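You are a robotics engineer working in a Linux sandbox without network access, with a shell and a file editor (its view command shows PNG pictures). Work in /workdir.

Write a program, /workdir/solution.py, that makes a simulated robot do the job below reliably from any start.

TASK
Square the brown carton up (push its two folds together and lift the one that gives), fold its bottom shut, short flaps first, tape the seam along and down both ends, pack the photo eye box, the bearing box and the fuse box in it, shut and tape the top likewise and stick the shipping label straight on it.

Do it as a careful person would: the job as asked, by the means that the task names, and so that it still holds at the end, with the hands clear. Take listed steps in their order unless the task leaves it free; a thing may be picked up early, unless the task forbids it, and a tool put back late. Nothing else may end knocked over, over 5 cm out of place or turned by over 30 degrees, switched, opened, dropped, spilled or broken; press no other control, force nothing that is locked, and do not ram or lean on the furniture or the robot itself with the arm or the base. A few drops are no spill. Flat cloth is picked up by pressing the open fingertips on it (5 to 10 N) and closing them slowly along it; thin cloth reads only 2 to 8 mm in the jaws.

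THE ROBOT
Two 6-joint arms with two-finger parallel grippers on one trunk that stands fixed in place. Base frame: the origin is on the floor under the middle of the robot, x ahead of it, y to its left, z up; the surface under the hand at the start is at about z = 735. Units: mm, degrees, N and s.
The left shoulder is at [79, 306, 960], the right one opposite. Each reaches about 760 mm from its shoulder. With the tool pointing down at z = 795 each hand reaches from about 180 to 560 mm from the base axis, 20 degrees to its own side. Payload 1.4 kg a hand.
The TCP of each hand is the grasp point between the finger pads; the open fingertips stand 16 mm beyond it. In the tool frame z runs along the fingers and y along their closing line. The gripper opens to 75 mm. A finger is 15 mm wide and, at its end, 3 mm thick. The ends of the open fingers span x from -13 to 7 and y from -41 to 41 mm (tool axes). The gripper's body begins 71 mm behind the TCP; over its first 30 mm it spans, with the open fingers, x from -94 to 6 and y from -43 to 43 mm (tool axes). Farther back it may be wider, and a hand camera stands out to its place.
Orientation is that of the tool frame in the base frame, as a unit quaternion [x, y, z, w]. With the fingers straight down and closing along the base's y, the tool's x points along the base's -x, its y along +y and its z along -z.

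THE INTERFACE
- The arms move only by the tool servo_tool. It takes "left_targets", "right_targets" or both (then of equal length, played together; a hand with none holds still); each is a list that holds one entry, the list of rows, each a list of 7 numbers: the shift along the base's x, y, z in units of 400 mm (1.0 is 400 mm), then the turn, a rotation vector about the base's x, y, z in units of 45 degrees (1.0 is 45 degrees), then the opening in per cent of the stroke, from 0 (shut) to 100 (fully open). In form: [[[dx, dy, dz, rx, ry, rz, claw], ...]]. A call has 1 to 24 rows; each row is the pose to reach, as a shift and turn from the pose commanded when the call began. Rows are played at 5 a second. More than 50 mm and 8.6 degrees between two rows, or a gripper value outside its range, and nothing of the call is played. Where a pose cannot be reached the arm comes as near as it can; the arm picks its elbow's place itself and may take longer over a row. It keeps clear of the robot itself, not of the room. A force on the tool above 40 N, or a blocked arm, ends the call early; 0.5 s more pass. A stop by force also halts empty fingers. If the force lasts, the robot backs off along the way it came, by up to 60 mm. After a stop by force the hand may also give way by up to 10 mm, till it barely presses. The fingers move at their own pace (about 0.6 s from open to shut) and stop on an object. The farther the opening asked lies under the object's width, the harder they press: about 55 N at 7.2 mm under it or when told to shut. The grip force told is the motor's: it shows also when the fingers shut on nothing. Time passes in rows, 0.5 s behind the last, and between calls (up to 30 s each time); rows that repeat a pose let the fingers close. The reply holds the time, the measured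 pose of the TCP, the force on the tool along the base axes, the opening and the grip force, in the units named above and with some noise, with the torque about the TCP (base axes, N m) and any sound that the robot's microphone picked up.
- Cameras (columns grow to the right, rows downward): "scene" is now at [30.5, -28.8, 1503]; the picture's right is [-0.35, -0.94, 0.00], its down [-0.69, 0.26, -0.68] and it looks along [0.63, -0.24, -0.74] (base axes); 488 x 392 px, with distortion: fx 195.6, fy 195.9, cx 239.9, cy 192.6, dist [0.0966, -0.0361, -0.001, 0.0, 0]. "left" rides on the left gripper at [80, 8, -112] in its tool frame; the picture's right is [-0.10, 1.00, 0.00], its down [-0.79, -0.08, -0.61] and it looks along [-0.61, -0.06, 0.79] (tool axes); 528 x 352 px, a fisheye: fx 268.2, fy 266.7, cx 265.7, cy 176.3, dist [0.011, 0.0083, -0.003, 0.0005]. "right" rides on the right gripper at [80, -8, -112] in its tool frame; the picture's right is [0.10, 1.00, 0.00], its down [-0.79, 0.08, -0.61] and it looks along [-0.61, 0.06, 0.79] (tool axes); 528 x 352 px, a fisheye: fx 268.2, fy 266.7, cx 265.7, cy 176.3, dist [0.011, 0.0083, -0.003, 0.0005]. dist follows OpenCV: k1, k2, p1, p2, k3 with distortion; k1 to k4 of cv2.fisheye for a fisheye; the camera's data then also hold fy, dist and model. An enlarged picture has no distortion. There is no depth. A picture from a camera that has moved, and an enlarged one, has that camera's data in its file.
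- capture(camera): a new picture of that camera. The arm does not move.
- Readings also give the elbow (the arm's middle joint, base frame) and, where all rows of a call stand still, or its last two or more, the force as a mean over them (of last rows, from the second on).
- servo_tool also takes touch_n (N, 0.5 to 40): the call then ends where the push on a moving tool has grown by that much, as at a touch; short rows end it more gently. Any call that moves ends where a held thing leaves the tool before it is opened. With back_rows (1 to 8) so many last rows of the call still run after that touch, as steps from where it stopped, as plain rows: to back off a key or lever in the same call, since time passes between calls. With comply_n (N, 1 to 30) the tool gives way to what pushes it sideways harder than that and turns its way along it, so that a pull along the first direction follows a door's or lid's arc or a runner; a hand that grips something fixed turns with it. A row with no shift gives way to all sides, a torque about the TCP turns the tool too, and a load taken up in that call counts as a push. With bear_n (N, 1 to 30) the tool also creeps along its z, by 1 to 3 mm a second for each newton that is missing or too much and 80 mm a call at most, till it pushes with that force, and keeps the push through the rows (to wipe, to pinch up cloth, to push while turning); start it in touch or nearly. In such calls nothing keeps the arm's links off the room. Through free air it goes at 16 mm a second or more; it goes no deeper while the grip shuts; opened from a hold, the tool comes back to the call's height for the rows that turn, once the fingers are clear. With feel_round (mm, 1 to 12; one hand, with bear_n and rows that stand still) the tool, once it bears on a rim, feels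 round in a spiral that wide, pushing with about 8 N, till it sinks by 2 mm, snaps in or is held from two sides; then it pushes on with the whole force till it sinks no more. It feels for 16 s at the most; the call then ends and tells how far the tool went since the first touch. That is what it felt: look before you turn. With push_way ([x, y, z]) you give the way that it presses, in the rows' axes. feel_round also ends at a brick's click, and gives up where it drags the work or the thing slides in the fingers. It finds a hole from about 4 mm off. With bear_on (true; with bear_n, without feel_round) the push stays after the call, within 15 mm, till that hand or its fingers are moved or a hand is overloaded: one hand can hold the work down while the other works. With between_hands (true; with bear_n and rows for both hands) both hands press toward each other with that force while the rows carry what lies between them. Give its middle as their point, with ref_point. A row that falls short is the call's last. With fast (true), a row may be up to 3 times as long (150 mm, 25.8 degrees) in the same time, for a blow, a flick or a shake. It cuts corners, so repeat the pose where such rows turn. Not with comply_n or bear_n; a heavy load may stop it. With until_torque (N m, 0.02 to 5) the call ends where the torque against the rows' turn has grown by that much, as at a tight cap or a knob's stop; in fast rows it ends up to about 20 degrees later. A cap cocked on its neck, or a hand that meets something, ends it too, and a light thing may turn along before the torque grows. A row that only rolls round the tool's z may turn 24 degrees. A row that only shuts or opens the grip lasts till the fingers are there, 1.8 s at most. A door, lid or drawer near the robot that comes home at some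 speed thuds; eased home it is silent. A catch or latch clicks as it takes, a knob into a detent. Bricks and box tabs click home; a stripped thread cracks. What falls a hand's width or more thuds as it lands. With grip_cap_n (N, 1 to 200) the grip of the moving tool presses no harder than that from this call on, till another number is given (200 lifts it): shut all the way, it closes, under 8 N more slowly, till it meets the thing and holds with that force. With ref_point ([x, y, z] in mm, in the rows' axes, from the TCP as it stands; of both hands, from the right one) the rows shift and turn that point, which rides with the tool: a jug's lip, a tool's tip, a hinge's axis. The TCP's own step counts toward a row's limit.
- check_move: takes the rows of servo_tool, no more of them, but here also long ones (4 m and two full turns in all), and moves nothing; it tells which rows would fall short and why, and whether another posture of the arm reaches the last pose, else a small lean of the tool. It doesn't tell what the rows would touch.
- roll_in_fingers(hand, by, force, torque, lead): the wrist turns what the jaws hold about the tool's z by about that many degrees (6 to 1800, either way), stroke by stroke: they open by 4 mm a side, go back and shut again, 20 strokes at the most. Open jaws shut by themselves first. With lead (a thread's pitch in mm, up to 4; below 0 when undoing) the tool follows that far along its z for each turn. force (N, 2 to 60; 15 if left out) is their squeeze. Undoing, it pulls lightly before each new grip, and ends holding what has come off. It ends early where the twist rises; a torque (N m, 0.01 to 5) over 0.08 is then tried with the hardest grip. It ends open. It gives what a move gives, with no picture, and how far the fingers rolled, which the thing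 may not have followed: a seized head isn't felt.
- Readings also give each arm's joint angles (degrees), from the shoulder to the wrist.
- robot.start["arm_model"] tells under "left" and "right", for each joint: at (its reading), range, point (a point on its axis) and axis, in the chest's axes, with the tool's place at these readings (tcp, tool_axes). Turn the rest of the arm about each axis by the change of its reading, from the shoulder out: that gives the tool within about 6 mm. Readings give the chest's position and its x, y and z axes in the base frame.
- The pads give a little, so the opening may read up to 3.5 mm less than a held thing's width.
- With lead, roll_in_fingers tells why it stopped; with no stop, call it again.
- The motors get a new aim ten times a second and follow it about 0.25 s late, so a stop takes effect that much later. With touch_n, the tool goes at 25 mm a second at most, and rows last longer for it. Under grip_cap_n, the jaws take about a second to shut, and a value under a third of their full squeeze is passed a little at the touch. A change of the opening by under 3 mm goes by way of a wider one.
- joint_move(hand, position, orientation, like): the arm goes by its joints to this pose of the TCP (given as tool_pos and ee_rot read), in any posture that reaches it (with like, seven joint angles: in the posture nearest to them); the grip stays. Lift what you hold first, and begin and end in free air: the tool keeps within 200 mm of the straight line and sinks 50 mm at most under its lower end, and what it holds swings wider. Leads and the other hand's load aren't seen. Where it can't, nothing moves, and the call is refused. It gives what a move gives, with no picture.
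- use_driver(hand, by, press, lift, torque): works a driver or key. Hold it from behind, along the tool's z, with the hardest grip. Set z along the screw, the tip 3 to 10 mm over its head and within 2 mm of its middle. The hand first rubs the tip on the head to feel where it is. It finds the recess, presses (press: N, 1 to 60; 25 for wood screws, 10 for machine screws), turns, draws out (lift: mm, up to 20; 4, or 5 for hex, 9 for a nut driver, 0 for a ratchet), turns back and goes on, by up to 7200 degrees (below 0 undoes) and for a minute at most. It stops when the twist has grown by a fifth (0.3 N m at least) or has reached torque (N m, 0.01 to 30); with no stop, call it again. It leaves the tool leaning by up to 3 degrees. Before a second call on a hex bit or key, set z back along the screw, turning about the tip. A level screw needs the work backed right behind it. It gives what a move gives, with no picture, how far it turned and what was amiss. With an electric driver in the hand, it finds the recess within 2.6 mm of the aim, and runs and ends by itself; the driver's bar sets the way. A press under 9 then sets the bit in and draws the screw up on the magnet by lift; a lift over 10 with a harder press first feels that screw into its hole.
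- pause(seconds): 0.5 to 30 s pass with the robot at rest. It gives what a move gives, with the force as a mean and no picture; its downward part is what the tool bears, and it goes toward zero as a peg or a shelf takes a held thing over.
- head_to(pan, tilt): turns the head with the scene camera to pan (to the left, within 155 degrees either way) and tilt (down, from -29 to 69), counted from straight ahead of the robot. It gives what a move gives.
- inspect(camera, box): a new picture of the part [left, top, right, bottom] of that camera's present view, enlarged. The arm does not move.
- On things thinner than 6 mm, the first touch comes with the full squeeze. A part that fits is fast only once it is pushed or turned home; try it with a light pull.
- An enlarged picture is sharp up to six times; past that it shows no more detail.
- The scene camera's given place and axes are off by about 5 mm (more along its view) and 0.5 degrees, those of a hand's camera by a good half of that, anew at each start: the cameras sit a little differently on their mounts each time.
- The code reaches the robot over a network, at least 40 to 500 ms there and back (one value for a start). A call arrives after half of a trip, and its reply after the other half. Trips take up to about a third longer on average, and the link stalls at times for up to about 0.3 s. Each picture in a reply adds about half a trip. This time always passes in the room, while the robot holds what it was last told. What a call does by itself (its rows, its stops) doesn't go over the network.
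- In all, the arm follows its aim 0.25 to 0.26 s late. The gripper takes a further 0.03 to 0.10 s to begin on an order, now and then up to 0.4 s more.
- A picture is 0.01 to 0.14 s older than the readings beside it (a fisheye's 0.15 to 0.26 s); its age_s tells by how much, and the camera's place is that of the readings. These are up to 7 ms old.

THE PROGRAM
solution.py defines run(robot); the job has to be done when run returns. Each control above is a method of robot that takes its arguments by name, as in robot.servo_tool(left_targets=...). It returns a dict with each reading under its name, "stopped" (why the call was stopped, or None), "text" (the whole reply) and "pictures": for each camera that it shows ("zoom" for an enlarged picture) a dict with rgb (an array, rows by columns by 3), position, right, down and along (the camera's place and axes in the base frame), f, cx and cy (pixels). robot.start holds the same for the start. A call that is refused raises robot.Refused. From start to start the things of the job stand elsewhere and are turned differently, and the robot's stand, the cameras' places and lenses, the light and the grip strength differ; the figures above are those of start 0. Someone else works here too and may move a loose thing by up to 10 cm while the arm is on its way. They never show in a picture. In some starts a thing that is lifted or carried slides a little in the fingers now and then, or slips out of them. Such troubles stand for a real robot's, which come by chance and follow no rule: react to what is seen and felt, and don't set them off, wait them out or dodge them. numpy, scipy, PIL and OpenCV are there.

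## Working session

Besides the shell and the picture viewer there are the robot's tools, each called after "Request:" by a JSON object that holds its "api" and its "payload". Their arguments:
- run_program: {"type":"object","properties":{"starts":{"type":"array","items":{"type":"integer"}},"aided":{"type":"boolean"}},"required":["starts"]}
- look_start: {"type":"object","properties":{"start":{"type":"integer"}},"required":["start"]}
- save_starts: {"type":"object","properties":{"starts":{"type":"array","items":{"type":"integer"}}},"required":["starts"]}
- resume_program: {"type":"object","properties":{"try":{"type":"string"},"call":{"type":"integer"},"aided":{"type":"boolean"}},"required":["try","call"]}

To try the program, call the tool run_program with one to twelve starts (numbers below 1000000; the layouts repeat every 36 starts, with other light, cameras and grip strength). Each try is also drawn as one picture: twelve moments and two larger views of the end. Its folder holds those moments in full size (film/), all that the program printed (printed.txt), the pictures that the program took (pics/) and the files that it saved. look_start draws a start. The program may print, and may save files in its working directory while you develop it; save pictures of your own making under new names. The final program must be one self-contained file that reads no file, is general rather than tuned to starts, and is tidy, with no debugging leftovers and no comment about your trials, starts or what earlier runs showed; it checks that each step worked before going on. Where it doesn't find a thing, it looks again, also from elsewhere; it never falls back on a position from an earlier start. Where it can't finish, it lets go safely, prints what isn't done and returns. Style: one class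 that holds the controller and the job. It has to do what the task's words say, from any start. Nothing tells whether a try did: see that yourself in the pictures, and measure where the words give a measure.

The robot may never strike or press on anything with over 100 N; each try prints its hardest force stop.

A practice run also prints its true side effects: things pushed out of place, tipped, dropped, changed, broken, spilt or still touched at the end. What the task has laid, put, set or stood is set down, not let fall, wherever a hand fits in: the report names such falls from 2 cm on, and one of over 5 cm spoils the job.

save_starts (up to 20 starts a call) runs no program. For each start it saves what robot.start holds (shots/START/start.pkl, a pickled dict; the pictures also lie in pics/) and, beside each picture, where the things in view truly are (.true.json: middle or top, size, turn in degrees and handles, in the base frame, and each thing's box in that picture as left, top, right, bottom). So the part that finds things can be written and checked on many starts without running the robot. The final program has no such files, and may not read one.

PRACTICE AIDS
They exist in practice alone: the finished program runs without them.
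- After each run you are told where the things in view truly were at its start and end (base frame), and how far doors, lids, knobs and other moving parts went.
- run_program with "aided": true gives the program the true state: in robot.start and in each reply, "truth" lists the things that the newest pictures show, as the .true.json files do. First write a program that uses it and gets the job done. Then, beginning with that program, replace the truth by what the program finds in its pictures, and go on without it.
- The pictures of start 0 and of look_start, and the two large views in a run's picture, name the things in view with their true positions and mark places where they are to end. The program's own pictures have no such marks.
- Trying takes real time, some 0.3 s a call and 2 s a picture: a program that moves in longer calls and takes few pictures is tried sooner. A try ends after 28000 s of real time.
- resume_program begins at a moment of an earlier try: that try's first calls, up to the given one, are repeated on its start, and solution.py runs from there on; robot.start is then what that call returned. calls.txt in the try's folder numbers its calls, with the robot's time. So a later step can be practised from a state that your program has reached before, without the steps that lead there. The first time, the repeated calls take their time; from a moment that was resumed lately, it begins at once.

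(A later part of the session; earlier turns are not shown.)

```bash
cd /workdir && cat src/d_ways.py
```

```text
# ---------------------------------------------------------------- room for the arms
# What is in the way is a list of blocks, each given by its eight corners.

def pairs(*balls):
    return [(x, side * y, z, radius, side * opens) for x, y, z, radius, opens in balls for side in (1, -1)]


# Balls round a hand: middle, radius and the share of the opening that they move by.
FINGER_BALLS = np.array(pairs((-3, 1, -4, 4, .5), (-12, 1, -36, 7, .5)))
HAND_BALLS = np.array(pairs((-15, 13, -74, 13, .5), (-66, 13, -76, 13, .5), (-3, 17, -72, 9, .5), (-4, 33, -99, 10, 0),
                            (-84, 33, -99, 10, 0), (-78, 20, -135, 16, 0))
                      + [(-44, 0, -135, 34, 0), (-44, 0, -182, 36, 0), (80, 0, -128, 18, 0), (35, 0, -145, 8, 0)])
HAND_BLOCKS = [block((-30, 7), (-12, 12), (-50, 0)), block((-94, 6), (-45, 45), (-220, -70)),
               block((0, 98), (-18, 18), (-150, -110))]
TRUNK_FRONT = 170.
TRUNK = [block((-85, 125), (-415, 415), (600, 895)), block((-85, TRUNK_FRONT), (-436, 436), (600, 862)),
         block((-70, 50), (-60, 60), (895, 1600)),
         block((15, 122), (255, 345), (895, 1000)), block((15, 122), (-345, -255), (895, 1000))]
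UPPER_ARM_BLOCK = block((-45, 45), (-45, 45), (0, UPPER_ARM + 40))
FOREARM_BLOCK = block((0, FOREARM + 35), (-40, 40), (0, ELBOW_RISE + 40))
WRIST_MOTOR = block([0], [0], (55, 80))              # it stands out along the fifth joint's axis
OPEN_WALLS = [carry(turn(Z, 90 * k), block((half, 400), (-400, 400), (0, UPRIGHT + HALF_HEIGHTS[0] + FLAP)))
              for k, half in enumerate((CARTON_LENGTH / 2, CARTON_WIDTH / 2) * 2)]
HULLS = {'label': [block((-34, 86), (-61, 61), (0, FEEDER_HEIGHT + 4)), block((-58, -34), (-39, 39), (0, FEEDER_HEIGHT + 4))],
         'tape gun': [block((-153, -10), (-30, -6), (0, 47)), block((-16, 165), (-63, 62), (0, 58))],
         'leaflet': [carry(LEAFLET_FACE, block((0, 295), (-215, 215), (-80, 5)))]}

# What a hand holds: its weight, its centre of gravity, the point that it presses with, and balls round it.
Load = namedtuple('Load', 'weight centre point balls')
EMPTY = Load(0., 0 * Z, 0 * Z, np.empty((0, 5)))


def load_of(grip, weight, centre, point, balls):
    """A load from a thing's own points and the hand's pose on it."""
    balls = np.array(balls, float)
    centre, point, *middles = carry(inverse(grip), np.vstack([centre, point, balls[:, :3]]))
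    return Load(weight, centre, point, np.column_stack([middles, balls[:, 3], 0 * balls[:, 3]]))


def bounds(shape):
    corners = np.concatenate([corners for _, corners in shape])
    return block(*zip(corners.min(0), corners.max(0)))


def floor_balls(hull):
    """Balls that fill the ground under a block."""
    radius = min(25, *(hull[7] - hull[0])[:2] / 2)
    xs, ys = (np.linspace(low + radius, high - radius, 1 + int((high - low) / 2 / radius))
              for low, high in zip(hull[0, :2], hull[7, :2]))
    return block(xs, ys, [radius]), radius


def hand_balls(poses, widths, balls):
    return carry(poses, balls[:, :3] + np.multiply.outer(widths, np.outer(balls[:, 4], Y)))


def gap(points, corners):
    """How far points are from a block; negative inside it."""
    edges = corners[[4, 2, 1]] - corners[0]
    axes = edges / length(edges)[:, None]
    local = axes @ points.reshape(-1, 3).T - (axes @ corners.mean(0))[:, None]
    beyond = abs(local) - length(edges)[:, None] / 2
    outside = np.sqrt((np.maximum(beyond, 0) ** 2).sum(0))
    return (outside + np.minimum(beyond.max(0), 0)).reshape(points.shape[:-1])


def dread(margin, scale):
    """The cost of a margin: 20 where none is left, and rising evenly from a little beyond that."""
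    short = -margin / scale
    return 20 * np.exp(np.minimum(short, 1)) * np.maximum(short, 1)


def labour(moves):
    """The cost of the carton's moves."""
    return abs(moves) @ (1 / 70, 1 / 70, 1 / 25)


def search(cost, start, spread, count=70, rounds=5):
    """Random search round one start or several; cost takes a stack of values. Gives the best values and their cost."""
    random = np.random.default_rng(0)
    trials = np.atleast_2d(start).astype(float)
    best, costs = trials[:0], []
    for k in range(rounds + 1):
        best, costs = np.vstack([best, trials]), np.r_[costs, cost(trials)]
        best, costs = best[np.argsort(costs)[:4]], np.sort(costs)[:4]
        trials = best[random.integers(len(best), size=count)] + random.normal(size=(count, len(spread))) * spread / 1.9 ** k
    return best[0], costs[0]


# ---------------------------------------------------------------- ways of a hand
# Each point of a way has a pose, an opening, the force to exert, and the share of the carton's move
# that is done by then. An action is a list of options, each a cost and the ways of its phases.
# Actions are given in the frame of the thing that they work on.

Way = namedtuple('Way', 'poses widths forces shares')
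MIRROR = np.diag([1., -1, 1, 1])
ACROSS = turn(Z, 90)                                 # brings the hands to the carton's short walls


def way(poses, widths=0., forces=0 * Z, shares=0.):
    count = np.broadcast_shapes((1,), poses.shape[:-2], np.shape(widths), np.shape(forces)[:-1], np.shape(shares))
    return Way(np.broadcast_to(poses, count + (4, 4)), np.broadcast_to(widths, count),
               np.broadcast_to(forces, count + (3,)), np.broadcast_to(shares, count))


def chain(ways):
    return Way(*map(np.concatenate, zip(*ways)))


def part(whole, index):
    return Way(*(field[index] for field in whole))


def split(whole, *cuts):
    return [part(whole, slice(first, last)) for first, last in zip((0, *cuts), (*cuts, None))]


def moved(frame, whole):
    return whole._replace(poses=frame @ whole.poses, forces=direct(frame, whole.forces))


def urged(whole, force):
    """A way with a force against friction added where it takes a thing along."""
    steps = np.diff(origin(whole.poses), axis=0) * (np.diff(whole.shares) > 0)[:, None]
    return whole._replace(forces=whole.forces + force * np.vstack([0 * Z, steps / (length(steps)[:, None] + 1e-9)]))


def against(hold, other):
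    """A hand stays where its way ends, and holds the carton against the other hand's way."""
    return way(hold.poses[-1], hold.widths[-1], hold.forces[-1] - .8 * other.forces * (X + Y))


def sided(hand, whole):
    """A way that is given for the left side, on this hand's side."""
    return whole if hand == 'left' else moved(MIRROR, whole._replace(poses=whole.poses @ MIRROR))


def between(start, goal, shares):
    """Frames on the table, these shares of the way from one place to another."""
    start, goal = np.asarray(start)[..., None, :], np.asarray(goal)[..., None, :]
    return on_table(*np.moveaxis(start + np.asarray(shares)[:, None] * (goal - start), -1, 0))


def columns(*rows):
    return np.array(rows, float).T


def vectors(x, y, z):
    return np.stack(np.broadcast_arrays(x, y, z), -1)


def aim(azimuth, tilt, roll=0):
    """Fingers that point down, tilted toward azimuth; without roll the camera is under them."""
    return turn(Z, azimuth) @ turn(Y, -tilt) @ DOWN @ turn(Z, roll)


def styles(*choices):
    """Each choice maps its values to their costs."""
    for style in itertools.product(*choices):
        yield sum(choice[value] for choice, value in zip(choices, style)), style


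def clear_of(blocks, action, scale=3, most=40):
    """The options of an action in which the hand itself keeps clear of these blocks."""
    options = []
    for cost, phases in action:
        whole = chain(phases)
        balls = hand_balls(whole.poses, whole.widths, HAND_BALLS)
        cost += sum(dread((gap(balls, corners) - HAND_BALLS[:, 3]).min(), scale) for corners in blocks) / 4
        if cost < most:
            options.append((cost, phases))
    return options


def touching(points, forces, shares=0.):
    """Shut fingertips, held in any way, go to these points."""
    return [(cost, [way(shift(*np.transpose(points)) @ aim(*style), 0, forces, shares)])
            for cost, style in styles(dict.fromkeys(range(0, 360, 30), 0), {20: 0, 40: 1, 50: 3}, {0: 0, 75: 1, -75: 1})
            if style[1] < 45 or style[2]]


def sliding(x, y):
    """Presses on the folded carton and takes it along."""
    rise, push, shares = columns((50, 0, 0), (5, 0, 0), (0, 2, 0), (0, 6, 0), *((0, 6, k / 6) for k in range(1, 7)),
                                 (0, 6, 1), (0, 6, 1), (3, 0, 1), (50, 0, 1))
    return touching(vectors(x, y, 9 + rise), np.outer(-push, Z), shares)


def dragging(middle):
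    """Pinches a standing long flap and takes the carton along."""
    rise, width, shares = columns((60, 30, 0), (0, 30, 0), (0, 0, 0), *((0, 0, k / 10) for k in range(1, 11)),
                                  (0, 30, 1), (60, 30, 1))
    action = []
    for cost, (flap, roll, lean, x) in styles({0: 0, 180: 0}, {0: 0, 180: 0}, {15: 0, -15: 0, 0: 0, 30: 1, -30: 1, 42: 3, -42: 3},
                                              {0: 0, 55: 1, -55: 1}):
        poses = turn(Z, flap) @ shift(x, -CARTON_WIDTH / 2 - BOARD / 2, middle + 92 + rise) @ aim(roll, lean)
        action.append((cost, split(way(poses, width, shares=shares), 2, 3, 13, 14)))
    return action


# Points of the wall that leans out while the lying carton is bent beyond square.
SWEEP = carry(shift(-CARTON_LENGTH / 2) @ turn(Y, 43), block((-40, -75, -110), np.linspace(-120, 120, 5), [0]))


def squaring(hand, pusher, corner, height=8.5):
    """One hand stays at the lower fold; the other pushes the far fold up, over to its stop and lets it spring back.

    The folded carton gives only if shut fingertips push at the very hinge, at about this height.
    Once it has risen, they open and take the fold between them.
    """
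    folded = corner < 10
    if folded:
        angle, push = columns(*[(FLAT, 0)] * 5, (FLAT, 4), (FLAT, 9), (FLAT, 14), (FLAT, 19), (3, 22), (6, 22), (10, 22),
                              (15, 21), (20, 19), (26, 15), (32, 10), (38, 6), (45, 4), (60, 3), (75, 3), (90, 3.5),
                              (102, 4), (112, 4))
    else:
        angle = np.r_[[corner] * 4, np.linspace(corner, 112, 19)]
        push = np.interp(angle - corner, (0, 20), (0, 4)) / sin(np.clip(angle, 30, 90))
    angle = np.r_[angle, 112, 112, 120, 126, 132, 137, 125, 112, 100, 88, 75, 60, 60]
    push = np.r_[push, 4.7, 4.7, [4.] * 4, [0.] * 7]
    out, up = CARTON_LENGTH / 2 + 148 * cos(angle), height - 5.6 + 148 * sin(angle)
    slope = np.r_[bearing(out + 107.5, up - 1.5)[:23], [70] * 13]
    forces, width = vectors(0, -push * cos(slope), -push * sin(slope)), 0
    if hand == pusher:
        tilt = np.interp(angle, (0, 60, 90, 150), (28, 43, 43, 15))
        width = np.interp(np.arange(36), (17, 19), (0 if folded else 16, 16))
        out[[0, 1, 2, 3, 4, -1]] += 22, 22, 22, 14, -2, 30
        up[:4] += (70, 0, 1 - height, 0) if folded else (70, 20, 20, 12)
        up[-3:] += 16, 42, 75
        forces[8:23, 2] += .5
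    else:
        tilt, forces = np.interp(angle, (45, 105), (28, 50))[:25], forces[:25]
        out, up = np.r_[[130] * 3, 119, 110, [107.5] * 18, 170, 220], np.r_[70, 9, 1, [1.5] * 20, 15, 70]
        forces[3:, 2], forces[23:] = -1, 0
    forces[2, 2] = -2.5 * folded
    action = []
    for cost, (azimuth, least, roll) in styles({0: 0, 15: .5, -15: .5, 30: 2, -30: 2, 45: 5},
                                               {0: 0, 40: 2} if hand == pusher else {0: 0, 40: 1, 50: 3}, {90: 0, -90: 0}):
        whole = way(shift(0, out, up) @ aim(azimuth - 90, np.maximum(tilt, least), roll), width, forces)
        action.append((cost, split(moved(ACROSS, sided(hand, whole)), 2, 3, 5, 9, 16, 23, 25, 29)))
    return action


def tipping(hand, frame, half, before, after, quarters=1):
    """Open fingertips squeeze the carton's middle, take it along and tip it away from the robot, by a quarter turn or none.

    half is its half width between the hands, before and after are the heights of its middle.
    """
    angles = np.linspace(0, 90, 13)
    heights = 9 + before * cos(angles) + after * sin(angles) if quarters else before + 0 * angles
    out, up, angle, push = columns((45, before + 45, 15, 0), (18, before, 0, 0), (2, before, 0, 0), (1, before, 0, 7),
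                                   *((1, height, .92 * a, 7) for a, height in zip(angles, heights)),
                                   (1, after, 83, 7), (1, after, 83, 0), (30, after + 5, 70, 0), (50, after + 70, 55, 0))
    forces = vectors(0, -push, .7 * quarters * (push > 0))
    shares = np.r_[[0] * 4, angles / 90, [1] * 4]
    action = []
    for cost, (cone, first, roll) in styles({34: 0, 44: 1, 54: 4}, dict.fromkeys((30, 15, 45, 60, 0), 0), {90: 0, -90: 0}):
        poses = shift(0, half + out, up) @ turn(Y, first + (angle if quarters else 45)) @ aim(cone - 90, 90, roll)
        action.append((cost, split(moved(frame, sided(hand, way(poses, 48, forces, shares))), 2, 4, 18)))
    return action


# The quarter turns: the frame, the half width between the hands, and the heights of the carton's middle.
STAND_UP = ACROSS, CARTON_LENGTH / 2 + BOARD, CARTON_WIDTH / 2 + BOARD, UPSIDE_DOWN
LAY_ON_END = shift(), CARTON_WIDTH / 2 + BOARD, UPSIDE_DOWN, CARTON_LENGTH / 2 + BOARD
SET_UPRIGHT = shift(), CARTON_WIDTH / 2 + BOARD, CARTON_LENGTH / 2 + BOARD, UPRIGHT


def shoving(quarters, middle):
    """The motion that only takes the standing carton along, by the walls that face the hands when it is turned so."""
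    return turn(Z, 90 * quarters), (CARTON_WIDTH, CARTON_LENGTH)[quarters % 2] / 2 + BOARD, middle, middle, 0


def flap_point(half, hinge, angle, radius, off):
    """The y and z of a point outside the left flap, and the way into that flap."""
    inward = vectors(0, -cos(angle), -sin(angle))
    return (half - radius * sin(angle) + (BOARD + off) * cos(angle),
            hinge + radius * cos(angle) + (BOARD + off) * sin(angle), inward)


def creasing(hand, middle, rest=0):
    """One finger folds a short flap in, and the other pinches it against its wall, so that it stays level.

    Before that the right hand backs the wall under its flap, for the left hand's turn.
    """
    backing = [(0, -10, 10), (0, -10, 1), (0, -10, 10)] if hand == 'right' else [(0, 56, 10)] * 3
    angle, radius, off = columns((0, 96, 35), (0, 56, 10), *backing, (0, 56, 10),
                                 *((a, 56 - a / 26, 1.5) for a in (0, 10, 20, 35, 50, 70, 90, 110, 120, 130, 140, 150, 162)),
                                 *((a, 52, 6.5) for a in (140, 125, 110, 90, 70, 50)), (50, 52, 45))
    tilt, back = np.interp(angle, (0, 90, 140), (28, 22, 16)), off > 2
    y, z, inward = flap_point(CARTON_LENGTH / 2, middle + HALF_HEIGHTS[1], angle, radius, off)
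    pinch = (CARTON_LENGTH / 2 - y + 1.9 + 8 * (angle < 145)) / cos(tilt)
    width = np.minimum(75, pinch + (75 - pinch) * np.interp(angle, (110, 140), (1, 0)) + 10 * back)
    forces = inward * (np.interp(angle - rest, (0, 20, 90), (0, 4.6, 4)) * (angle < 145) * ~back)[:, None]
    finger = shift(0, y, z) @ turn(X, -tilt) @ shift(y=width / 2 + 1.5)
    action = [(cost, split(moved(ACROSS, sided(hand, way(shift(x) @ finger @ aim(0, lean, roll), width, forces))), 2, 4, 6, 19))
              for cost, (lean, roll, x) in styles({8: 0, -5: 0, 20: 1, 32: 3}, {0: 0, 180: 0}, {-35: 0, -15: 0, 10: 0, 35: 0, 55: 1})]
    return clear_of([corners for _, corners in placed(shift(z=middle), carton_shape())[1::6]], action, most=6)


def folding(hand, middle, rest=0):
    """Shut fingertips fold a long flap down from where it rests, and later leave it.

    They push just as hard as it resists; otherwise they would slide down to its hinge.
    """
    angle, radius, off = columns((0, 85, 50), (0, 55, 10), *((a, 55, 3) for a in (0, 7, 14, 22, 30, 40, 40, 50, 60, 70, 80)),
                                 (90, 53, 2), (60, 55, 12), (30, 70, 40))
    push = np.interp(angle - min(rest, SPRUNG), (0, 20, 50, 90), (0, 8.2, 7.8, 7.2)) * (off < 5)
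    y, z, inward = flap_point(CARTON_WIDTH / 2, middle + HALF_HEIGHTS[0], angle, radius, off)
    return [(cost, split(sided(hand, way(shift(0, y, z) @ aim(azimuth - 90, tilt, roll), 0, inward * push[:, None])), 2, 14))
            for cost, (azimuth, tilt, roll) in styles({0: 0, 20: .5, -20: .5, 40: 2}, {38: 0, 50: 1}, {90: 0, -90: 0})]


def holding(middle):
    """The left hand holds both long flaps down, at first on the seam and then beside it."""
    top = middle + HALF_HEIGHTS[0] + BOARD
    y, z, push = columns((30, 70, 0), (17, 50, 0), (8, 35, 3), (0, 20, 6), (-5, 8, 9), (-5, 0, 15), (19, 14, 0))
    seam = [(cost, split(way(shift(-45, y, top + z) @ aim(azimuth, tilt, roll), 41, np.outer(-push, Z)), 6))
            for cost, (azimuth, tilt, roll) in styles({-48: 0, -38: .5, -28: 2, -58: 2}, {40: 0, 47: 2, 30: 2}, {0: 0})]
    x, y, z, push = columns((-40, 75, 30, 0), (0, 57, 10, 0), (0, 57, 0, 2.5), (0, 57, 0, 2.5), (0, 57, 0, 14),
                            (0, 57, 8, 0), (0, 110, 70, 0))
    side = [(cost, split(way(shift(x, y, top + z) @ aim(azimuth, tilt, roll), 0, np.outer(-push, Z)), 5))
            for cost, (azimuth, tilt, roll) in styles({-65: 0, -80: 0, -50: 2}, {48: 0, 40: 2}, {0: 0, 45: .5, -45: .5})]
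    return seam, side


def gun_grip(tilt, x, side=0):
    """The hand's pose on the handle of the tape gun. If it leans to the side, the gun turns with it as the fingers shut."""
    return shift(x, -18, -2) @ turn(X, -side) @ aim(0, tilt) @ shift(z=TIP)


def slid(grip, pitch, rise):
    """A grip on the gun after that has turned and sunk in the fingers."""
    return shift(z=rise) @ grip @ shift(z=-TIP) @ turn(Y, -pitch) @ shift(z=TIP)


GUN_GRIPS = list(styles({21: 0, 27: 2, 33: 5}, {-43: 0, -60: 4}, {0: 0, 7: 2}))


def gun_load(grip):
    return load_of(grip, 4.5, (10, -3, -3), ROLLER, [(38, 8.5, 0, 56), (*ROLLER, 28), (-135, -18, 0, 20), (-80, -18, 0, 20)])


def taping(middle, grip, low):
    """The roller goes up the far wall, along the seam and down the near wall, where the blade cuts.

    It presses on the walls and the top, and hardly at all round the edges; the tape breaks if that stretch is long.
    Each row holds the roller's x and z, the slope of the handle, and the forces along x and downward.
    The slope low keeps the blade off the near wall.
    """
    wall, top = CARTON_LENGTH / 2 + BOARD + ROLLER_RADIUS, BOARD + ROLLER_RADIUS + 2
    first, last = (-49, -46) if middle == UPRIGHT else (-58, -52)
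    behind = [(wall + 24, 25, 70, 0, 0), (wall + 14, first, 76, 0, 0)]
    far_wall = [(wall, first, 76, -2, 0), *((wall - 3, z, 76, -6, 0) for z in (first, first, -28, -9, -9))]
    far_edge = [(wall, -9, 76, -1, 0), (wall, 5, 74, -1, 0), (119, 18, 72, -.5, 0), (107, top + 1, 70, -.5, 0), (97, top, 70, -.5, .7)]
    first_part = [(96, top, 70, -.8, 4), (95, top, 70, -.8, 8), (95, top, 70, -.8, 8), (58, top, 70, -.5, 9)]
    second_part = [(20, top, 65, 0, 9), (-40, top, 55, 0, 9), (-80, top, 47, 0, 8), (-98, top, 45, 0, 7), (-98, top, 45, 0, 7),
                   (-101, top, 45, 0, 1), (-120, 19, 43, 0, 0), (-131, 4, 43, 0, 0)]
    near_edge = [(-129, -14, low, 0, .4), (-wall, -17, low, 2, .4), (-wall, -20, low, 5.5, .4), (-wall, -23, low, 5.5, .4)]
    near_wall = [(-wall, z, low, 5.5, 1) for z in (-33, last)]
    cut = [*((-wall, last, handle, 2.5, 1) for handle in (50, 55, 60)), (-wall, last, 64, 3.5, 1), (-wall, last + 6, 70, 3.5, 1)]
    away = [(-140, last - 4, 52, 0, 0), (-150, -38, 51, 0, 0), (-150, 25, 51, 0, 0)]

    def phase(rows):
        x, z, handle, push, press = columns(*rows)
        poses = shift(x, 0, middle + HALF_HEIGHTS[0] + z) @ turn(Y, handle) @ turn(X, 90) @ shift(*-ROLLER) @ grip
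        return way(poses, 0, vectors(push, 0, -press))
    return [(0, [*map(phase, (behind, far_wall, far_edge, first_part, second_part, near_edge, near_wall, cut, away))])]


def towing():
    """Pinches the end of the gun's handle and draws the gun over the table."""
    rise, width, shares = columns((45, 52, 0), (0, 52, 0), (0, 0, 0), *((0, 0, k / 10) for k in range(1, 11)), (0, 52, 1), (45, 52, 1))
    return [(cost, split(way(shift(z=GUN_REST + rise) @ gun_grip(*style), width, shares=shares), 2, 3, 13, 14))
            for cost, style in styles({20: 0, 33: 0, 47: 0}, {-95: 0, -125: 1}, {0: 0, 7: 2})]


def taking(grip, width, rise=80):
    """The phases in which a hand comes down on a thing, shuts and lifts it."""
    return split(way(shift(z=np.array([rise, rise / 2, 0, 0, 6, rise])) @ grip, (width, width, width, 0, 0, 0)), 1, 3, 4)


def leaving(poses, width):
    """The phases in which a hand sets a thing down along these poses, opens and goes back."""
    forces = np.outer(np.arange(len(poses)) == len(poses) - 1, -1.5 * Z)
    return [way(poses, 0, forces), way(poses[-1], width), way(poses[-2::-1], width)]


def arming():
    return [(cost, taking(shift(z=GUN_REST) @ gun_grip(*style), 52, 100)) for cost, style in GUN_GRIPS]


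def box_grip(box, lean, x):
    return shift(x, 0, box.high - 16) @ aim(0, lean)


def box_grips(box):
    return [(hand, box_grip(box, lean, 0)) for hand in SIDE for lean in (0, 15, 30, 44, -15, -30, -44)]


def box_load(box, grip):
    balls = [(side * (box.long - box.wide) / 2, 0, box.high / 2, box.wide / 2) for side in (1, -1)]
    return load_of(grip, box.weight, Z * box.high / 2, 0 * Z, balls)


def picking(box, grip, askew=True):
    """Where the hand does not reach otherwise, it may take the box askew; that will not do for packing it."""
    yaws = dict.fromkeys(range(0, 360, 90 if box.long == box.wide else 180), 0)
    skews, sides = ({0: 0, 20: 4, -20: 4}, {0: 0, 10: 3, -10: 3}) if askew else ({0: 0}, {0: 0})
    action = []
    for cost, (yaw, skew, side) in styles(yaws, skews, sides):
        pose = turn(Z, yaw + skew) @ shift(z=box.high / 2) @ turn(X, side) @ shift(z=-box.high / 2) @ grip
        action.append((cost, taking(pose, min(75, box.wide + 22 + abs(skew) / 2))))
    return action


def pushing(box, direction):
    """Open fingertips push a box at the middle of a side, or reach over it and pull."""
    half = (box.wide if direction % 180 else box.long) / 2
    back, up, shares = columns((19, 85, 0), (19, 11, 0), *((6, 11, k / 6) for k in range(7)), (19, 11, 1), (19, 85, 1))
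    action = []
    for cost, (side, (tilt, roll)) in styles({0: 0, 22: 1, -22: 1},
                                             {(25, 0): 0, (42, 0): 0, (5, 180): 0, (25, 180): 0, (-18, 180): 1, (-35, 180): 3}):
        x = -half - back + (box.high - 11) * min(0, sin(tilt) / cos(tilt))
        action.append((cost, [way(turn(Z, direction) @ shift(x, 0, up) @ turn(X, side) @ aim(0, tilt, roll), 22, shares=shares)]))
    return action


def putting(box, grip):
    return [(0, leaving(shift(z=np.array([70, 10, 0])) @ grip, box.wide + 16))]


def packing(box, grip):
    """Lowers a box to its berth, leaning toward the carton's middle to keep the fingers off the wall.

    It must lie out of reach of the short flaps when these are creased.
    """
    free = CARTON_LENGTH / 2 - 2 - np.sqrt(FLAP ** 2 - (2 * HALF_HEIGHTS[1] - box.high) ** 2) - box.long / 2
    x, y = np.clip(box.berth[0], -abs(free), abs(free)), box.berth[1]
    up, inside, eased = columns((200, .3, 1), (150, .4, .6), (100, .7, .2), (55, 1, 0), (14, 1, 0), (0, 1, 0))
    action = []
    for cost, (yaw, side, (ease_x, ease_y)) in styles({0: 0, 180: 0}, {13: 0, 18: .5}, {
            (0, 0): 0, (25, 0): 1, (-25, 0): 1, (0, 22): 1, (0, -22): 1}):
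        poses = (shift(x, y * inside, 2 * BOARD + box.wide / 2 * sin(side) + up) @ turn(Y, ease_x * eased)
                 @ turn(X, np.sign(y) * side * inside + ease_y * eased) @ turn(Z, yaw) @ grip)
        action.append((cost, leaving(poses, box.wide + 8)))
    return clear_of(OPEN_WALLS[1::2], clear_of(OPEN_WALLS[::2], action, 7, 5), 2, 9)


def label_grip(slant, roll):
    """A level pinch, about the point where it holds the label."""
    return turn(Z, slant) @ aim(0, 90, roll)


def peeling(grip):
    x, z, width = columns((-110, 60, 34), (-92, 10, 34), (-67, 0, 34), (-43, -1, 34), (-43, -1, 0), (-47, 15, 0), (-67, 45, 0),
                          (-117, 100, 0))
    return [(0, split(way(shift(x, 0, FEEDER_HEIGHT + z) @ turn(Y, 20) @ grip, width), 1, 4, 5))]


def sticking(frame, grip):
    """Lays the label's far end down and then, when that is held, the end in the fingers."""
    x, z, width = columns((-19, 95, 0), (-21, 50, 0), (-35, 30, 0), (-42, 9, 0), (-42, 9, 10), (-73, 15, 10), (-85, 40, 10))
    return [(cost, split(way(frame @ shift(x, 0, z) @ turn(Y, pitch) @ grip, width), 1, 3, 4, 5))
            for cost, (pitch,) in styles({23: 0, 33: 1.5, 43: 4})]


def pinning(frame):
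    """Holds the label's far end down, and later leaves it."""
    z, push = columns((60, 0), (15, 0), (0, 5), (0, 5), (60, 0))
    return [(cost, split(whole, 4)) for cost, (whole,) in touching(carry(frame, vectors(45, 0, z)), np.outer(-push, Z))]


def dabbing(frame):
    """Presses the label on, spot by spot; rubbing would drag the carton."""
    spots = [(45, 0), (15, 0), (-15, 0), (-45, 0)]
    x, y, z, push = columns((*spots[0], 60, 0), *((*spot, z, push) for spot in spots for z, push in ((12, 0), (0, 6), (0, 6), (12, 0))),
                            (*spots[-1], 60, 0))
    return touching(carry(frame, vectors(x, y, z)), np.outer(-push, Z))
```

```bash
cd /workdir && cat src/f_look.py
```

```text
    # ------------------------------------------------------------ looking

    def scene_view(self, picture):
        view = view_of(picture)
        return dict(view, pose=view['pose'] @ self.scene_error)

    def camera(self, hand):
        """The pose of a hand's camera on that hand."""
        return self.mounts[hand] @ nudge(self.errors[hand][9:])

    def hand_view(self, hand):
        """A picture of a hand's camera; the arm must have been at rest."""
        picture = self.robot.capture(camera=hand)['pictures'][hand]
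        return dict(view_of(picture), pose=self.tip(hand) @ self.camera(hand))

    def turn_head(self, pan):
        self.reading = self.robot.head_to(pan=pan, tilt=56.)
        self.scene = self.scene_view(self.robot.capture(camera='scene')['pictures']['scene'])

    def zoom(self, point, size):
        """An enlarged picture, size mm wide, round a point."""
        whole = np.array(self.scene['light'].shape[::-1])
        half = size / 2 * self.scene['f'] / length(point - origin(self.scene['pose'])) * whole / whole[0]
        middle = np.clip(project(self.scene, np.array(point, float)), half, whole - half)
        box = np.r_[middle - half, middle + half].astype(int).tolist()
        return self.scene_view(self.robot.inspect(camera='scene', box=box)['pictures']['zoom'])

    def overviews(self):
        """Views of the whole table, set after set: from the head, from the head turned, and from the hands."""
        for pan in (-15., -35., 10.):
            self.turn_head(pan)
            yield [self.scene, self.zoom((480, 130, TABLE), 800), self.zoom((520, -400, TABLE), 900)]
        self.stand_back(LOOKING)
        self.reading = self.robot.pause(seconds=1.)
        views = [self.hand_view(hand) for hand in SIDE]
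        self.stand_back(PARKED)
        yield views

    def close_up(self, name, place, view=None):
        """Refines a thing's place in this or an enlarged picture. Gives the picture, or None if it is not there."""
        shape = self.shape_of(name)
        middle = carry(on_table(*place), bounds(shape)).mean(0)
        view = view or self.zoom(middle, CLOSE_UP.get(name, 320))
        if name == 'leaflet':
            self.places[name] = np.array(place)
            return view
        if name == 'carton':
            opposite = (*(2 * middle[:2] - place[:2]), place[2] + 180)
            place = min((settle(view, shape, guess)[0] for guess in (place, opposite)), key=lambda guess: slot_light(view, guess))
        place, share = settle(view, shape, place)
        if name in BOXES and name in self.homes:
            fallen = on_its_side(self.boxes[name])
            other_place, other_share = settle(view, box_shape(fallen), place)
            if other_share > max(share + .08, .45):
                self.boxes[name], place, share = fallen, other_place, other_share
        if share > .45:
            self.places[name] = np.array([*place[:2], wrap(place[2])])
            return view

    def find(self, names):
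        """Searches the table for these things, and gives a close picture of each."""
        self.stand_back(PARKED)
        found = {}
        for views in self.overviews():
            if not self.places:
                self.near, self.left = table_edges(self.scene)
            for name in set(names) - set(found):
                xs = 560 if name == 'leaflet' else 150, 1000
                scans = [scan(view, MARKS[name], xs, (-850, self.left), YAWS.get(name, range(0, 180, 6))) for view in views]
                (score, place), view = max(zip(scans, views), key=lambda pair: pair[0][0])
                view = score > .4 and (self.close_up(name, place) or view.get('model') == 'fisheye' and self.close_up(name, place, view))
                if view:
                    found[name] = view
            if len(found) == len(names):
                return found
        raise RuntimeError('not found: ' + ', '.join(set(names) - set(found)))

    def hidden(self, name):
        """Whether the carton hides a thing from the head."""
        ray = np.linspace((*self.places[name][:2], TABLE), origin(self.scene['pose']), 60)
        return name != 'carton' and gap(ray, self.blocks(['carton'])[0]).min() < 25

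    def refind(self, name):
        """Looks at a thing where it was, and searches for it if it has gone."""
        if name not in self.places or not (self.close_up(name, self.places[name]) or self.hidden(name)):
            self.find([name])

    def survey(self):
        """Finds everything, and from the things' known sizes how the head camera sits on its mount."""
        views = self.find(list(MARKS))
        del views['leaflet']

        def model(values):
            return [(dict(view, pose=view['pose'] @ nudge(values[:6])), placed(on_table(*place), self.shape_of(name)))
                    for (name, view), place in zip(views.items(), values[6:].reshape(-1, 3))]
        start = np.concatenate([np.zeros(6), *(self.places[name] for name in views)])
        values = fit(model, start, [5, 7, 9, .5, .5, .5] + [30, 30, 10] * len(views), (8, 8, 4, 2, 2))[0]
        self.scene_error = self.scene_error @ nudge(values[:6])
        self.places.update(zip(views, values[6:].reshape(-1, 3)))

    def view_points(self, hand, count=8):
        """Postures, as unlike as can be, in which a hand's camera sees much of what is on the table."""
        random, tries = np.random.default_rng(1), 3000
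        carton = carry(on_table(*self.places['carton']), bounds(self.shape)).mean(0)
        others = np.mean([(*self.places[name][:2], TABLE) for name in (*BOXES, 'label')], 0)
        poses = (aim(random.uniform(-70, 70, tries) - 30 * SIDE[hand], random.uniform(-5, 45, tries))
                 @ turn(X, random.uniform(-35, 35, tries)) @ turn(Z, random.uniform(-50, 50, tries)))
        camera = (carton + (others - carton) * (.55 if hand == 'left' else .05) + random.normal(0, 20, (tries, 3))
                  - direct(poses, (-.35, 0, .94)) * random.uniform(280, 400, (tries, 1)))
        poses[:, :3, 3] = camera - direct(poses, origin(self.mounts[hand]))
        joints, frames, room = self.posture(hand, poses)
        middles, radii = self.arm_balls(frames, np.zeros(tries), np.vstack([FINGER_BALLS, HAND_BALLS]))
        margin = np.min([(gap(middles, corners) - radii).min(-1) for corners in self.blocks(self.places)], 0)
        margin = np.minimum(margin, self.body_margin(frames, middles, radii))
        joints = joints[(room > 8) & (margin > 55) & (origin(poses)[:, 2] > TABLE + 120) & (poses[:, 2, 2] < -.55)][:150]
        chosen = joints[:1]
        while len(chosen) < count:
            chosen = np.vstack([chosen, joints[length((joints[:, None] - chosen) * (2, 1, 1, 1, 1, .7)).min(1).argmax()]])
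        return chosen[np.argsort(chosen[:, 5])]

    def fit_arm(self, hand):
        """Fits the errors of an arm to where its camera was seen to be and where it touched the table."""
        joints, cameras, weights = map(np.array, zip(*self.sightings[hand]))
        usual = np.array([1, 1, 1, 5, 5, 3, 20, 20, 20, 2.5, 2.5, 4, .35, .35, .35])

        def misses(errors):
            poses = inverse(cameras) @ true_pose(hand, joints, errors) @ self.mounts[hand] @ nudge(errors[9:])
            heights = [(true_pose(hand, touch, errors)[2, 3] - TABLE - 1.2) / .3 for touch in self.touches[hand]]
            return np.concatenate([*(weight @ six_of(pose) for weight, pose in zip(weights, poses)), heights, errors / usual])
        self.errors[hand] = least_squares(misses, self.errors[hand], loss='soft_l1', f_scale=2).x

    def calibrate(self):
        """The arms are not where they read: each camera is located from the things in several postures."""
        before = dict(self.places)
        shape = [piece for name in set(MARKS) - {'leaflet'} for piece in placed(on_table(*self.places[name]), self.shape_of(name))]
        for hand in SIDE:
            self.sightings[hand] = []
            for joints in self.view_points(hand):
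                self.travel({hand: np.r_[joints, 0]})
                self.reading = self.robot.pause(seconds=.5)
                pose, share, information = locate(self.hand_view(hand), shape)
                if share > .4:
                    doubt = 4 * inverse(information + 1e-6 * np.eye(6)) + np.diag(np.repeat((.7, .15), 3) ** 2)
                    self.sightings[hand].append((self.bent_joints(hand), pose, np.linalg.cholesky(inverse(doubt)).T))
            self.stand_back(PARKED, [hand])
        for name in ('carton', 'tape gun', *BOXES):
            self.refind(name)
        if length(self.places['carton'] - before['carton']) > 4 or min(map(len, self.sightings.values())) < 5:
            raise RuntimeError('the hands could not be located')
        for hand in SIDE:
            self.fit_arm(hand)

    def carton_looks(self):
        """Pictures of the carton, each with places to look for it: where it was, then all round, then from the side."""
        place = self.places['carton']
        middle = carry(on_table(*place), bounds(self.shape)).mean(0)
        self.stand_back()
        yield self.zoom(middle, 620), place[None]
        self.stand_back(PARKED)
        for pan in (-15., -30.):
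            self.turn_head(pan)
            yield self.zoom(middle, 900), place + block(range(-120, 121, 40), range(-120, 121, 40), (-40, -20, 0, 20, 40))

    @staticmethod
    def match(view, shape, guesses, angle):
        """The place and angle near these with which shape(values) suits a picture best, and the share of its outline met."""
        values = max(([*guess, angle] for guess in guesses), key=lambda values: agreement(view, shape(values)))
        values = climb(lambda values: agreement(view, shape(values)), values, (10, 10, 6, 8))[0]
        return fit(lambda values: [(view, shape(values))], values, [10] * 4, (16, 8, 4, 2, 2))[:2]

    def measure(self, *shapes):
        """Measures the carton, which may be askew, and tells which of these shapes it has; without any, it has kept its own."""
        shapes = shapes or [self.shape]
        for view, guesses in self.carton_looks():
            matches = [self.match(view, lambda values: placed(on_table(*values[:3]) @ shear(values[3]), shape), guesses, 0)
                       for shape in shapes]
            scores = np.array([agreement(view, placed(on_table(*values[:3]) @ shear(values[3]), shape))
                               for (values, _), shape in zip(matches, shapes)])
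            best = int(np.argmax(scores / abs(scores).max() + [.15 * share for _, share in matches]))
            if matches[best][1] > .35:
                self.places['carton'], self.shape, self.sight = matches[best][0][:3], shapes[best], view
                return best
        raise RuntimeError('the carton is not as it should be')

    def measure_corner(self):
        """Measures the lying carton and the angle between its walls."""
        def shape(values):
            return placed(on_table(*values[:3]), lying_shape(values[3]))
        for view, guesses in self.carton_looks():
            values, share = max((self.match(view, shape, guesses, corner) for corner in (8, 45, 90)), key=lambda pair: pair[1])
            if share > .35:
                self.places['carton'], self.corner = values[:3], max(values[3], FLAT)
                self.shape = lying_shape(self.corner)
                return
        raise RuntimeError('the carton is not as it should be')

    def confirm(self, hand, name):
        """Checks with the camera of the hand that has come for a thing that it still lies there. Gives the shift to make."""
        self.reading = self.robot.pause(seconds=.5)
        view, shape, known = self.hand_view(hand), self.shape_of(name), self.places[name]
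        seen, share, _ = fit(lambda values: [(view, placed(on_table(*values), shape))], known, (4, 4, 3), (8, 4, 2, 2))
        if share < .25 or length(seen - known) > 14 + 3 * self.doubt:
            del self.places[name]
            raise RuntimeError(f'the {name} is no longer where it was')
        return on_table(*(seen + known) / 2) @ inverse(on_table(*known))

    def gun_seat(self):
        """The hand's present pose on the gun, and whether that could be seen; if not, the gun has slid far.

        The stripes of roll and hub that show between the fingers are matched with those at the time of taking it.
        """
        def stripes(view, grips):
            rise = cv2.Sobel(np.log(view['light']), cv2.CV_32F, 0, 1) / 4
            values = sample(rise / (abs(rise) + .06), project(lens, carry(inverse(grips), points)))
            values = values - values.mean(-1, keepdims=True)
            return values / length(values)[..., None]
        self.reading = self.robot.pause(seconds=.5)
        lens, first = dict(self.seated, pose=self.camera('right')), self.returns['right'][2]
        across, down = (project(lens, carry(inverse(first), GUN_FACE)) - project(lens, np.array([-27., 0, -23]))).T
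        points = GUN_FACE[(abs(across - 2) < 15) & (down < 50)]
        grips = slid(first, *block(range(-4, 14), range(-4, 13), [0]).T[:2])
        scores = stripes(self.hand_view('right'), grips) @ stripes(self.seated, first)
        seen = scores.max() > .5
        grip = grips[scores.argmax()] if seen else slid(first, 16, 8)
        self.loads['right'] = gun_load(grip)
        return grip, seen

    def on_top(self):
        return on_table(*self.places['carton']) @ shift(z=self.middle + HALF_HEIGHTS[0] + BOARD)

    def tape_cover(self):
        """The share of the seam that looks more deeply coloured than the card beside it, in the last picture of the carton."""
        points = carry(self.on_top(), block(range(-100, 101, 5), (-52, -7, 7, 52), [0]))
        depth = sample(self.sight['chroma'].real, project(self.sight, points)).reshape(-1, 4)
        return np.mean(depth[:, 1:3].min(1) - depth[:, ::3].min(1) > .2)

    def label_on_top(self):
        """The label's place on the carton in the last picture of that, or None."""
        def shape(values):
            return placed(self.on_top() @ shift(*values[:2], -FEEDER_HEIGHT) @ turn(Z, values[2]), LABEL)
        guesses = block(range(-40, 41, 10), range(-45, 46, 10), (-15, 0, 15))
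        pale = np.clip(1 - self.sight['chroma'].real / .35, 0, 1)
        scores = [cv2.mean(pale, paint(self.sight, shape(values)))[0] for values in guesses]
        view = dict(self.sight, tints={'white': pale})
        place = fit(lambda values: [(view, shape(values))], guesses[np.argmax(scores)], (10, 10, 10), (12, 8, 4, 2, 2))[0]
        return place if max(scores) > .6 else None

    def seen_inside(self, name):
        """Looks into the carton for a box, with the hand that gets over it best."""
        above = [(cost, [way(shift(z=230) @ aim(*style))]) for cost, style in styles(dict.fromkeys(range(0, 360, 30), 0), {0: 0, 20: 1})]
        hand = min(SIDE, key=lambda hand: self.effort([(hand, above)], self.places['carton']))
        self.approach({hand: self.plan(hand, above)})
        self.reading = self.robot.pause(seconds=.5)
        view = self.hand_view(hand)
        self.stand_back()
        points = carry(on_table(*self.places['carton']), block(range(-105, 106, 5), range(-70, 71, 5), [35]))
        return (sample(tint(view, BOXES[name].colour), project(view, points)) > .5).sum() * 25 > 300
```

```bash
cd /workdir && cat lg.sh; ./lg.sh 053_start80 315 400 170 | cut -c1-190
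```

```text
#!/bin/bash
# lg.sh try from to [width]: compact log
awk -v a=${2:-0} -v b=${3:-99999} '$1+0>=a && $1+0<=b' runs/$1/log.txt | grep -v -E 'match_carton|fit_arm' | sed -E 's/ (bearing|fuse bo|photo e|shippin)\[[^ ]+ [^ ]+ [^ ]+//g; s/ F\[-?0\. +-?0\. +-?0\.\]//g; s/\.( |\])/\1/g; s/ +/ /g; s/\[ /[/g; s/follow: //; s/ \(the readings.*//; s/ [a-z]{3}=-?[01]\b//g' | cut -c1-${4:-170}
 316 776 67 l [561 237 825] e[-1 -1 0] w62
 318 777 67 confirm: [-5.1 0.3 0.9]
 319 780 67 l [560 240 745] e[1 -1 4] w62
 320 783 67 l [560 240 745] e[-0 -1 2] w40
 321 785 67 l [560 240 825] e[-2 -1 -4] w40
 324 795 67 l [398 -22 811] e[1 -2 3] w40
 325 796 67 l [398 -22 811] e[1 -1 3] w40
 325 796 67 trim: [0 0 0] left [1.3 -1.4 3 ]
 326 799 67 l [398 -22 756] e[-2 1 5] F[0 0 -2] w40
 327 800 67 l [398 -22 756] e[1 -2 3] w48
 328 803 67 l [391 -1 956] e[-0 1 -2] w48
 328 803 67 ==== 12 fold the short flaps of the top
 330 808 67 measure: 0 [343.7 -6.2 -162.9] brown c[376, -83, 787]y-162t90
 330 808 69 haul [343.7 -6.2 -162.9] -> [345.7 -7 -102.2]
 330 808 69 drag right carton [343.7 -6.2 -162.9] -> [345.7 -7 -102.2]
 333 818 69 r [321 67 881] e[-1 1 3] w30
 334 822 69 r [321 67 881] e[-1 0 1] w3
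 335 825 69 r [271 9 881] e[5 -0 1] F[-0 -1 0] w3
 336 826 69 r [271 9 881] e[0 -1 -1] w30
 337 828 69 r [271 9 941] e[-0 -3 -1] w30
 340 834 69 measure: 0 [352.6 -10.5 -104.7] brown c[436, -34, 787]y-104t90 rw=91
 342 842 71 l [359 151 875] e[-0 2 2] w75 | r [298 -159 875] e[1 1 1] w75
 343 844 71 r [300 -151 809] e[-1 -0 -0] w75
 344 849 71 l [345 97 788] e[-2 15 -1] w22 | r [300 -151 809] e[-5 -16 -7] w75
 345 851 71 r [298 -159 875] e[-3 -7 -6] w75
 346 856 71 r [312 -106 788] e[-28 -30 -6] w22 | l [345 97 788] e[8 32 -1] w22
 346 856 71 let_go RuntimeError: a short flap does not fold
 347 859 71 l [353 129 846] e[0 15 -7] w34
 348 861 71 r [298 -126 841] e[-5 -9 -7] w34
 350 870 71 ==== 12 fold the short flaps of the top
 351 870 71 measure: 2 [357.1 -4.2 -98.1] brown c[444, -18, 787]y-98t90 lw=91
 353 877 73 l [345 157 875] e[1 -1 2] w74 | r [320 -158 875] e[2 0 2] w74
 354 879 73 r [321 -149 809] e[-0 0 1] w74
 355 883 73 l [337 102 788] e[-6 14 -2] w23 | r [321 -149 809] e[1 -17 -5] w74
 356 885 73 r [320 -158 875] e[-3 -8 -7] w74
 357 890 73 r [328 -103 788] e[-20 -32 -5] w22 | l [337 102 788] e[1 35 -3] w22
 357 890 73 let_go RuntimeError: a short flap does not fold
 358 892 73 l [338 137 844] e[-3 15 -8] w34
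 359 895 73 r [318 -124 842] e[-5 -12 -8] w34
 361 903 73 ==== 12 fold the short flaps of the top
 362 903 73 measure: 0 [353.8 3.9 -93.4] brown c[441, -3, 787]y-93t90 lw=91
 364 910 75 l [328 164 875] e[1 0 3] w74 | r [329 -153 875] e[1 -0 3] w74
 365 912 75 r [330 -144 809] e[1 -0 3] w74
 366 914 75 STOP servo_tool stopped in row 10 (left hand): the force on the tool passed its limit at 40 N (the reading [20, 15, 0, 117, 39, 77, 20] [10, 16, 0, 128, 20, 6
 368 916 75 let_go RuntimeError: stopped in row 10 (left hand): the force on the tool passed its limit at 40 N
 369 918 75 l [323 147 906] e[-1 1 -3] w74
 370 920 75 r [337 -162 870] e[-1 -1 -3] w74
 372 928 75 ==== 12 fold the short flaps of the top
 373 928 76 measure: 0 [355.4 -9.9 -90.2] brown c[442, -13, 787]y-89t90 lw=91 rw=91
 375 936 77 l [366 148 875] e[1 -1 2] w74 | r [340 -168 875] e[-0 -0 3] w74
 376 938 77 r [340 -159 809] e[-0 0 2] w74
 377 943 77 l [366 92 788] e[-11 18 -7] w22 | r [340 -159 809] e[-2 -18 -5] w74
 377 943 77 let_go RuntimeError: a short flap does not fold
 378 947 77 l [355 111 960] e[0 2 -2] w34
 379 949 77 r [339 -169 866] e[-0 -1 -3] w74
 381 956 77 ==== 12 fold the short flaps of the top
 382 956 78 measure: 0 [367.6 -21.5 -95.7] brown c[454, -33, 787]y-95t90 rw=91
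 384 964 79 l [349 139 875] e[1 -0 2] w74 | r [337 -177 875] e[0 1 2] w74
 385 966 79 r [338 -168 809] e[-0 -1 1] w74
 386 971 79 l [343 84 788] e[-9 17 -3] w22 | r [338 -168 809] e[3 -15 -4] w74
 387 973 79 r [337 -177 875] e[-0 -7 -6] w74
 388 978 79 r [342 -122 788] e[-8 -28 1] w22 | l [343 84 788] e[0 38 -3] w22
 388 978 79 let_go RuntimeError: a short flap does not fold
 389 980 79 l [343 122 845] e[-6 17 -9] w33
 390 984 79 r [339 -139 960] e[1 -2 -2] w34
 392 992 79 ==== 12 fold the short flaps of the top
 393 992 80 measure: 0 [374.8 -8.4 -89.3] brown c[462, -11, 787]y-89t90 lw=91 rtf=2
 395 1000 81 l [338 149 875] e[2 -1 2] w75 | r [342 -167 875] e[1 1 2] w74
 396 1002 81 r [342 -158 809] e[1 -1 2] w74
 397 1007 81 l [339 94 788] e[-11 15 -4] w23 | r [342 -158 809] e[5 -16 -2] w74
 398 1009 81 r [342 -167 875] e[-1 -7 -7] w74
 399 1012 81 STOP servo_tool stopped in row 13 (right hand): the force on the tool passed its limit at 42 N (the readin [24, 27, 0, 116, 31, 84, 28] [16, 14, 0, 116, 39, 
```

```bash
cd /workdir && cat dev.py | head -80; ls runs/053_start80 runs/053_start80/film; ls runs/053_start80/pics | tail -60 | tr '\n' ' '
```

```text
import glob,json,pickle,time,sys,os
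os.environ.setdefault('OMP_NUM_THREADS','1'); os.environ.setdefault('OPENBLAS_NUM_THREADS','1')
_all=f'/tmp/all_{os.getpid()}.py'
open(_all,'w').write(''.join(open(f).read() for f in sorted(glob.glob('/workdir/src/*.py'))))
exec(compile(open(_all).read(),_all,'exec'))
np.set_printoptions(precision=1,suppress=True,linewidth=200)
def load(f):
    c=json.load(open(f[:-4]+'.json')); c['rgb']=cv2.imread(f)[...,::-1].copy(); return c
def draw(view,shape,im=None,col=(0,255,0),s=1):
    if im is None: im=cv2.resize(np.ascontiguousarray(view['rgb'][...,::-1]),None,fx=s,fy=s,interpolation=cv2.INTER_CUBIC)
    for c,V in shape:
        r=(project(view,outline(view,V,10)@V)+.5)*s-.5
        cv2.polylines(im,[np.round(r*16).astype(np.int32)],True,col,1,cv2.LINE_AA,4)
    return im
def tile(ims,cols,f='v/m.png'):
    h=max(i.shape[0] for i in ims);w=max(i.shape[1] for i in ims)
    ims=[np.pad(i,((0,h-i.shape[0]),(0,w-i.shape[1]),(0,0))) for i in ims]; ims+=[ims[0]*0]*(-len(ims)%cols)
    cv2.imwrite(f,np.vstack([np.hstack(ims[i:i+cols]) for i in range(0,len(ims),cols)]))
def tp(t,dyaw=0): return np.array([*t['centre'][:2],t['yaw']+dyaw])
class _U(pickle.Unpickler):
    def find_class(s,m,n):
        return globals()[n] if n in globals() and not m.startswith('numpy') and m!='builtins' else super().find_class(m,n)
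def job_at(run,call):
    k,st=_U(open(f'/workdir/runs/{run}/state_{call}.pkl','rb')).load()
    j=Packer.__new__(Packer); j.__dict__.update({'gun_home':None,**st},loads=dict.fromkeys(SIDE,EMPTY),returns={},homes={},adrift=set()); j.boxes={n:Box(*st.get('boxes',BOXES)[n]) for n in BOXES}; return j
def zoom_at(run,call):
    """the zoom picture of this inspect call"""
    calls=[int(l.split()[0]) for l in open(f'/workdir/runs/{run}/calls.txt') if 'inspect' in l]
    return sorted(glob.glob(f'/workdir/runs/{run}/pics/*zoom.png'))[calls.index(call)]
def zoom_after(run,call):
    return zoom_at(run,min(int(l.split()[0]) for l in open(f'/workdir/runs/{run}/calls.txt') if 'inspect' in l and int(l.split()[0])>call))
def pic_at(run,call):
    """the picture of this capture or inspect call"""
    calls=[int(l.split()[0]) for l in open(f'/workdir/runs/{run}/calls.txt') if 'inspect' in l or 'capture' in l]
    fs=[f for f in sorted(glob.glob(f'/workdir/runs/{run}/pics/*.png')) if not os.path.basename(f).startswith('000')]
    return fs[calls.index(call)]
def caps(run,a,b,kind='capture'):
    return [int(l.split()[0]) for l in open(f'/workdir/runs/{run}/calls.txt') if kind in l and a<=int(l.split()[0])<=b]
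runs/053_start80:
calls.txt
film
film.png
log.txt
pics
printed.txt
solution.py
state_0.pkl
state_12.pkl
state_133.pkl
state_142.pkl
state_159.pkl
state_255.pkl
state_265.pkl
state_276.pkl
state_294.pkl
state_311.pkl
state_328.pkl
state_350.pkl
state_361.pkl
state_372.pkl
state_381.pkl
state_392.pkl
state_71.pkl

runs/053_start80/film:
00_0s.png
01_34s.png
02_70s.png
03_110s.png
04_167s.png
05_245s.png
06_351s.png
07_488s.png
08_683s.png
09_800s.png
10_938s.png
11_1032s.png
270_right.json 270_right.png 273_zoom.json 273_zoom.png 282_zoom.json 282_zoom.png 292_right.json 292_right.png 300_zoom.json 300_zoom.png 301_zoom.json 301_zoom.png 311_zoom.json 311_zoom.png 312_zoom.json 312_zoom.png 323_zoom.json 323_zoom.png 324_zoom.json 324_zoom.png 325_zoom.json 325_zoom.png 326_zoom.json 326_zoom.png 327_zoom.json 327_zoom.png 331_right.json 331_right.png 344_zoom.json 344_zoom.png 345_zoom.json 345_zoom.png 346_zoom.json 346_zoom.png 350_left.json 350_left.png 362_zoom.json 362_zoom.png 363_zoom.json 363_zoom.png 367_left.json 367_left.png 380_zoom.json 380_zoom.png 390_zoom.json 390_zoom.png 402_zoom.json 402_zoom.png 414_zoom.json 414_zoom.png 425_zoom.json 425_zoom.png 435_zoom.json 435_zoom.png 447_zoom.json 447_zoom.png 460_zoom.json 460_zoom.png 461_scene.json 461_scene.png 
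```

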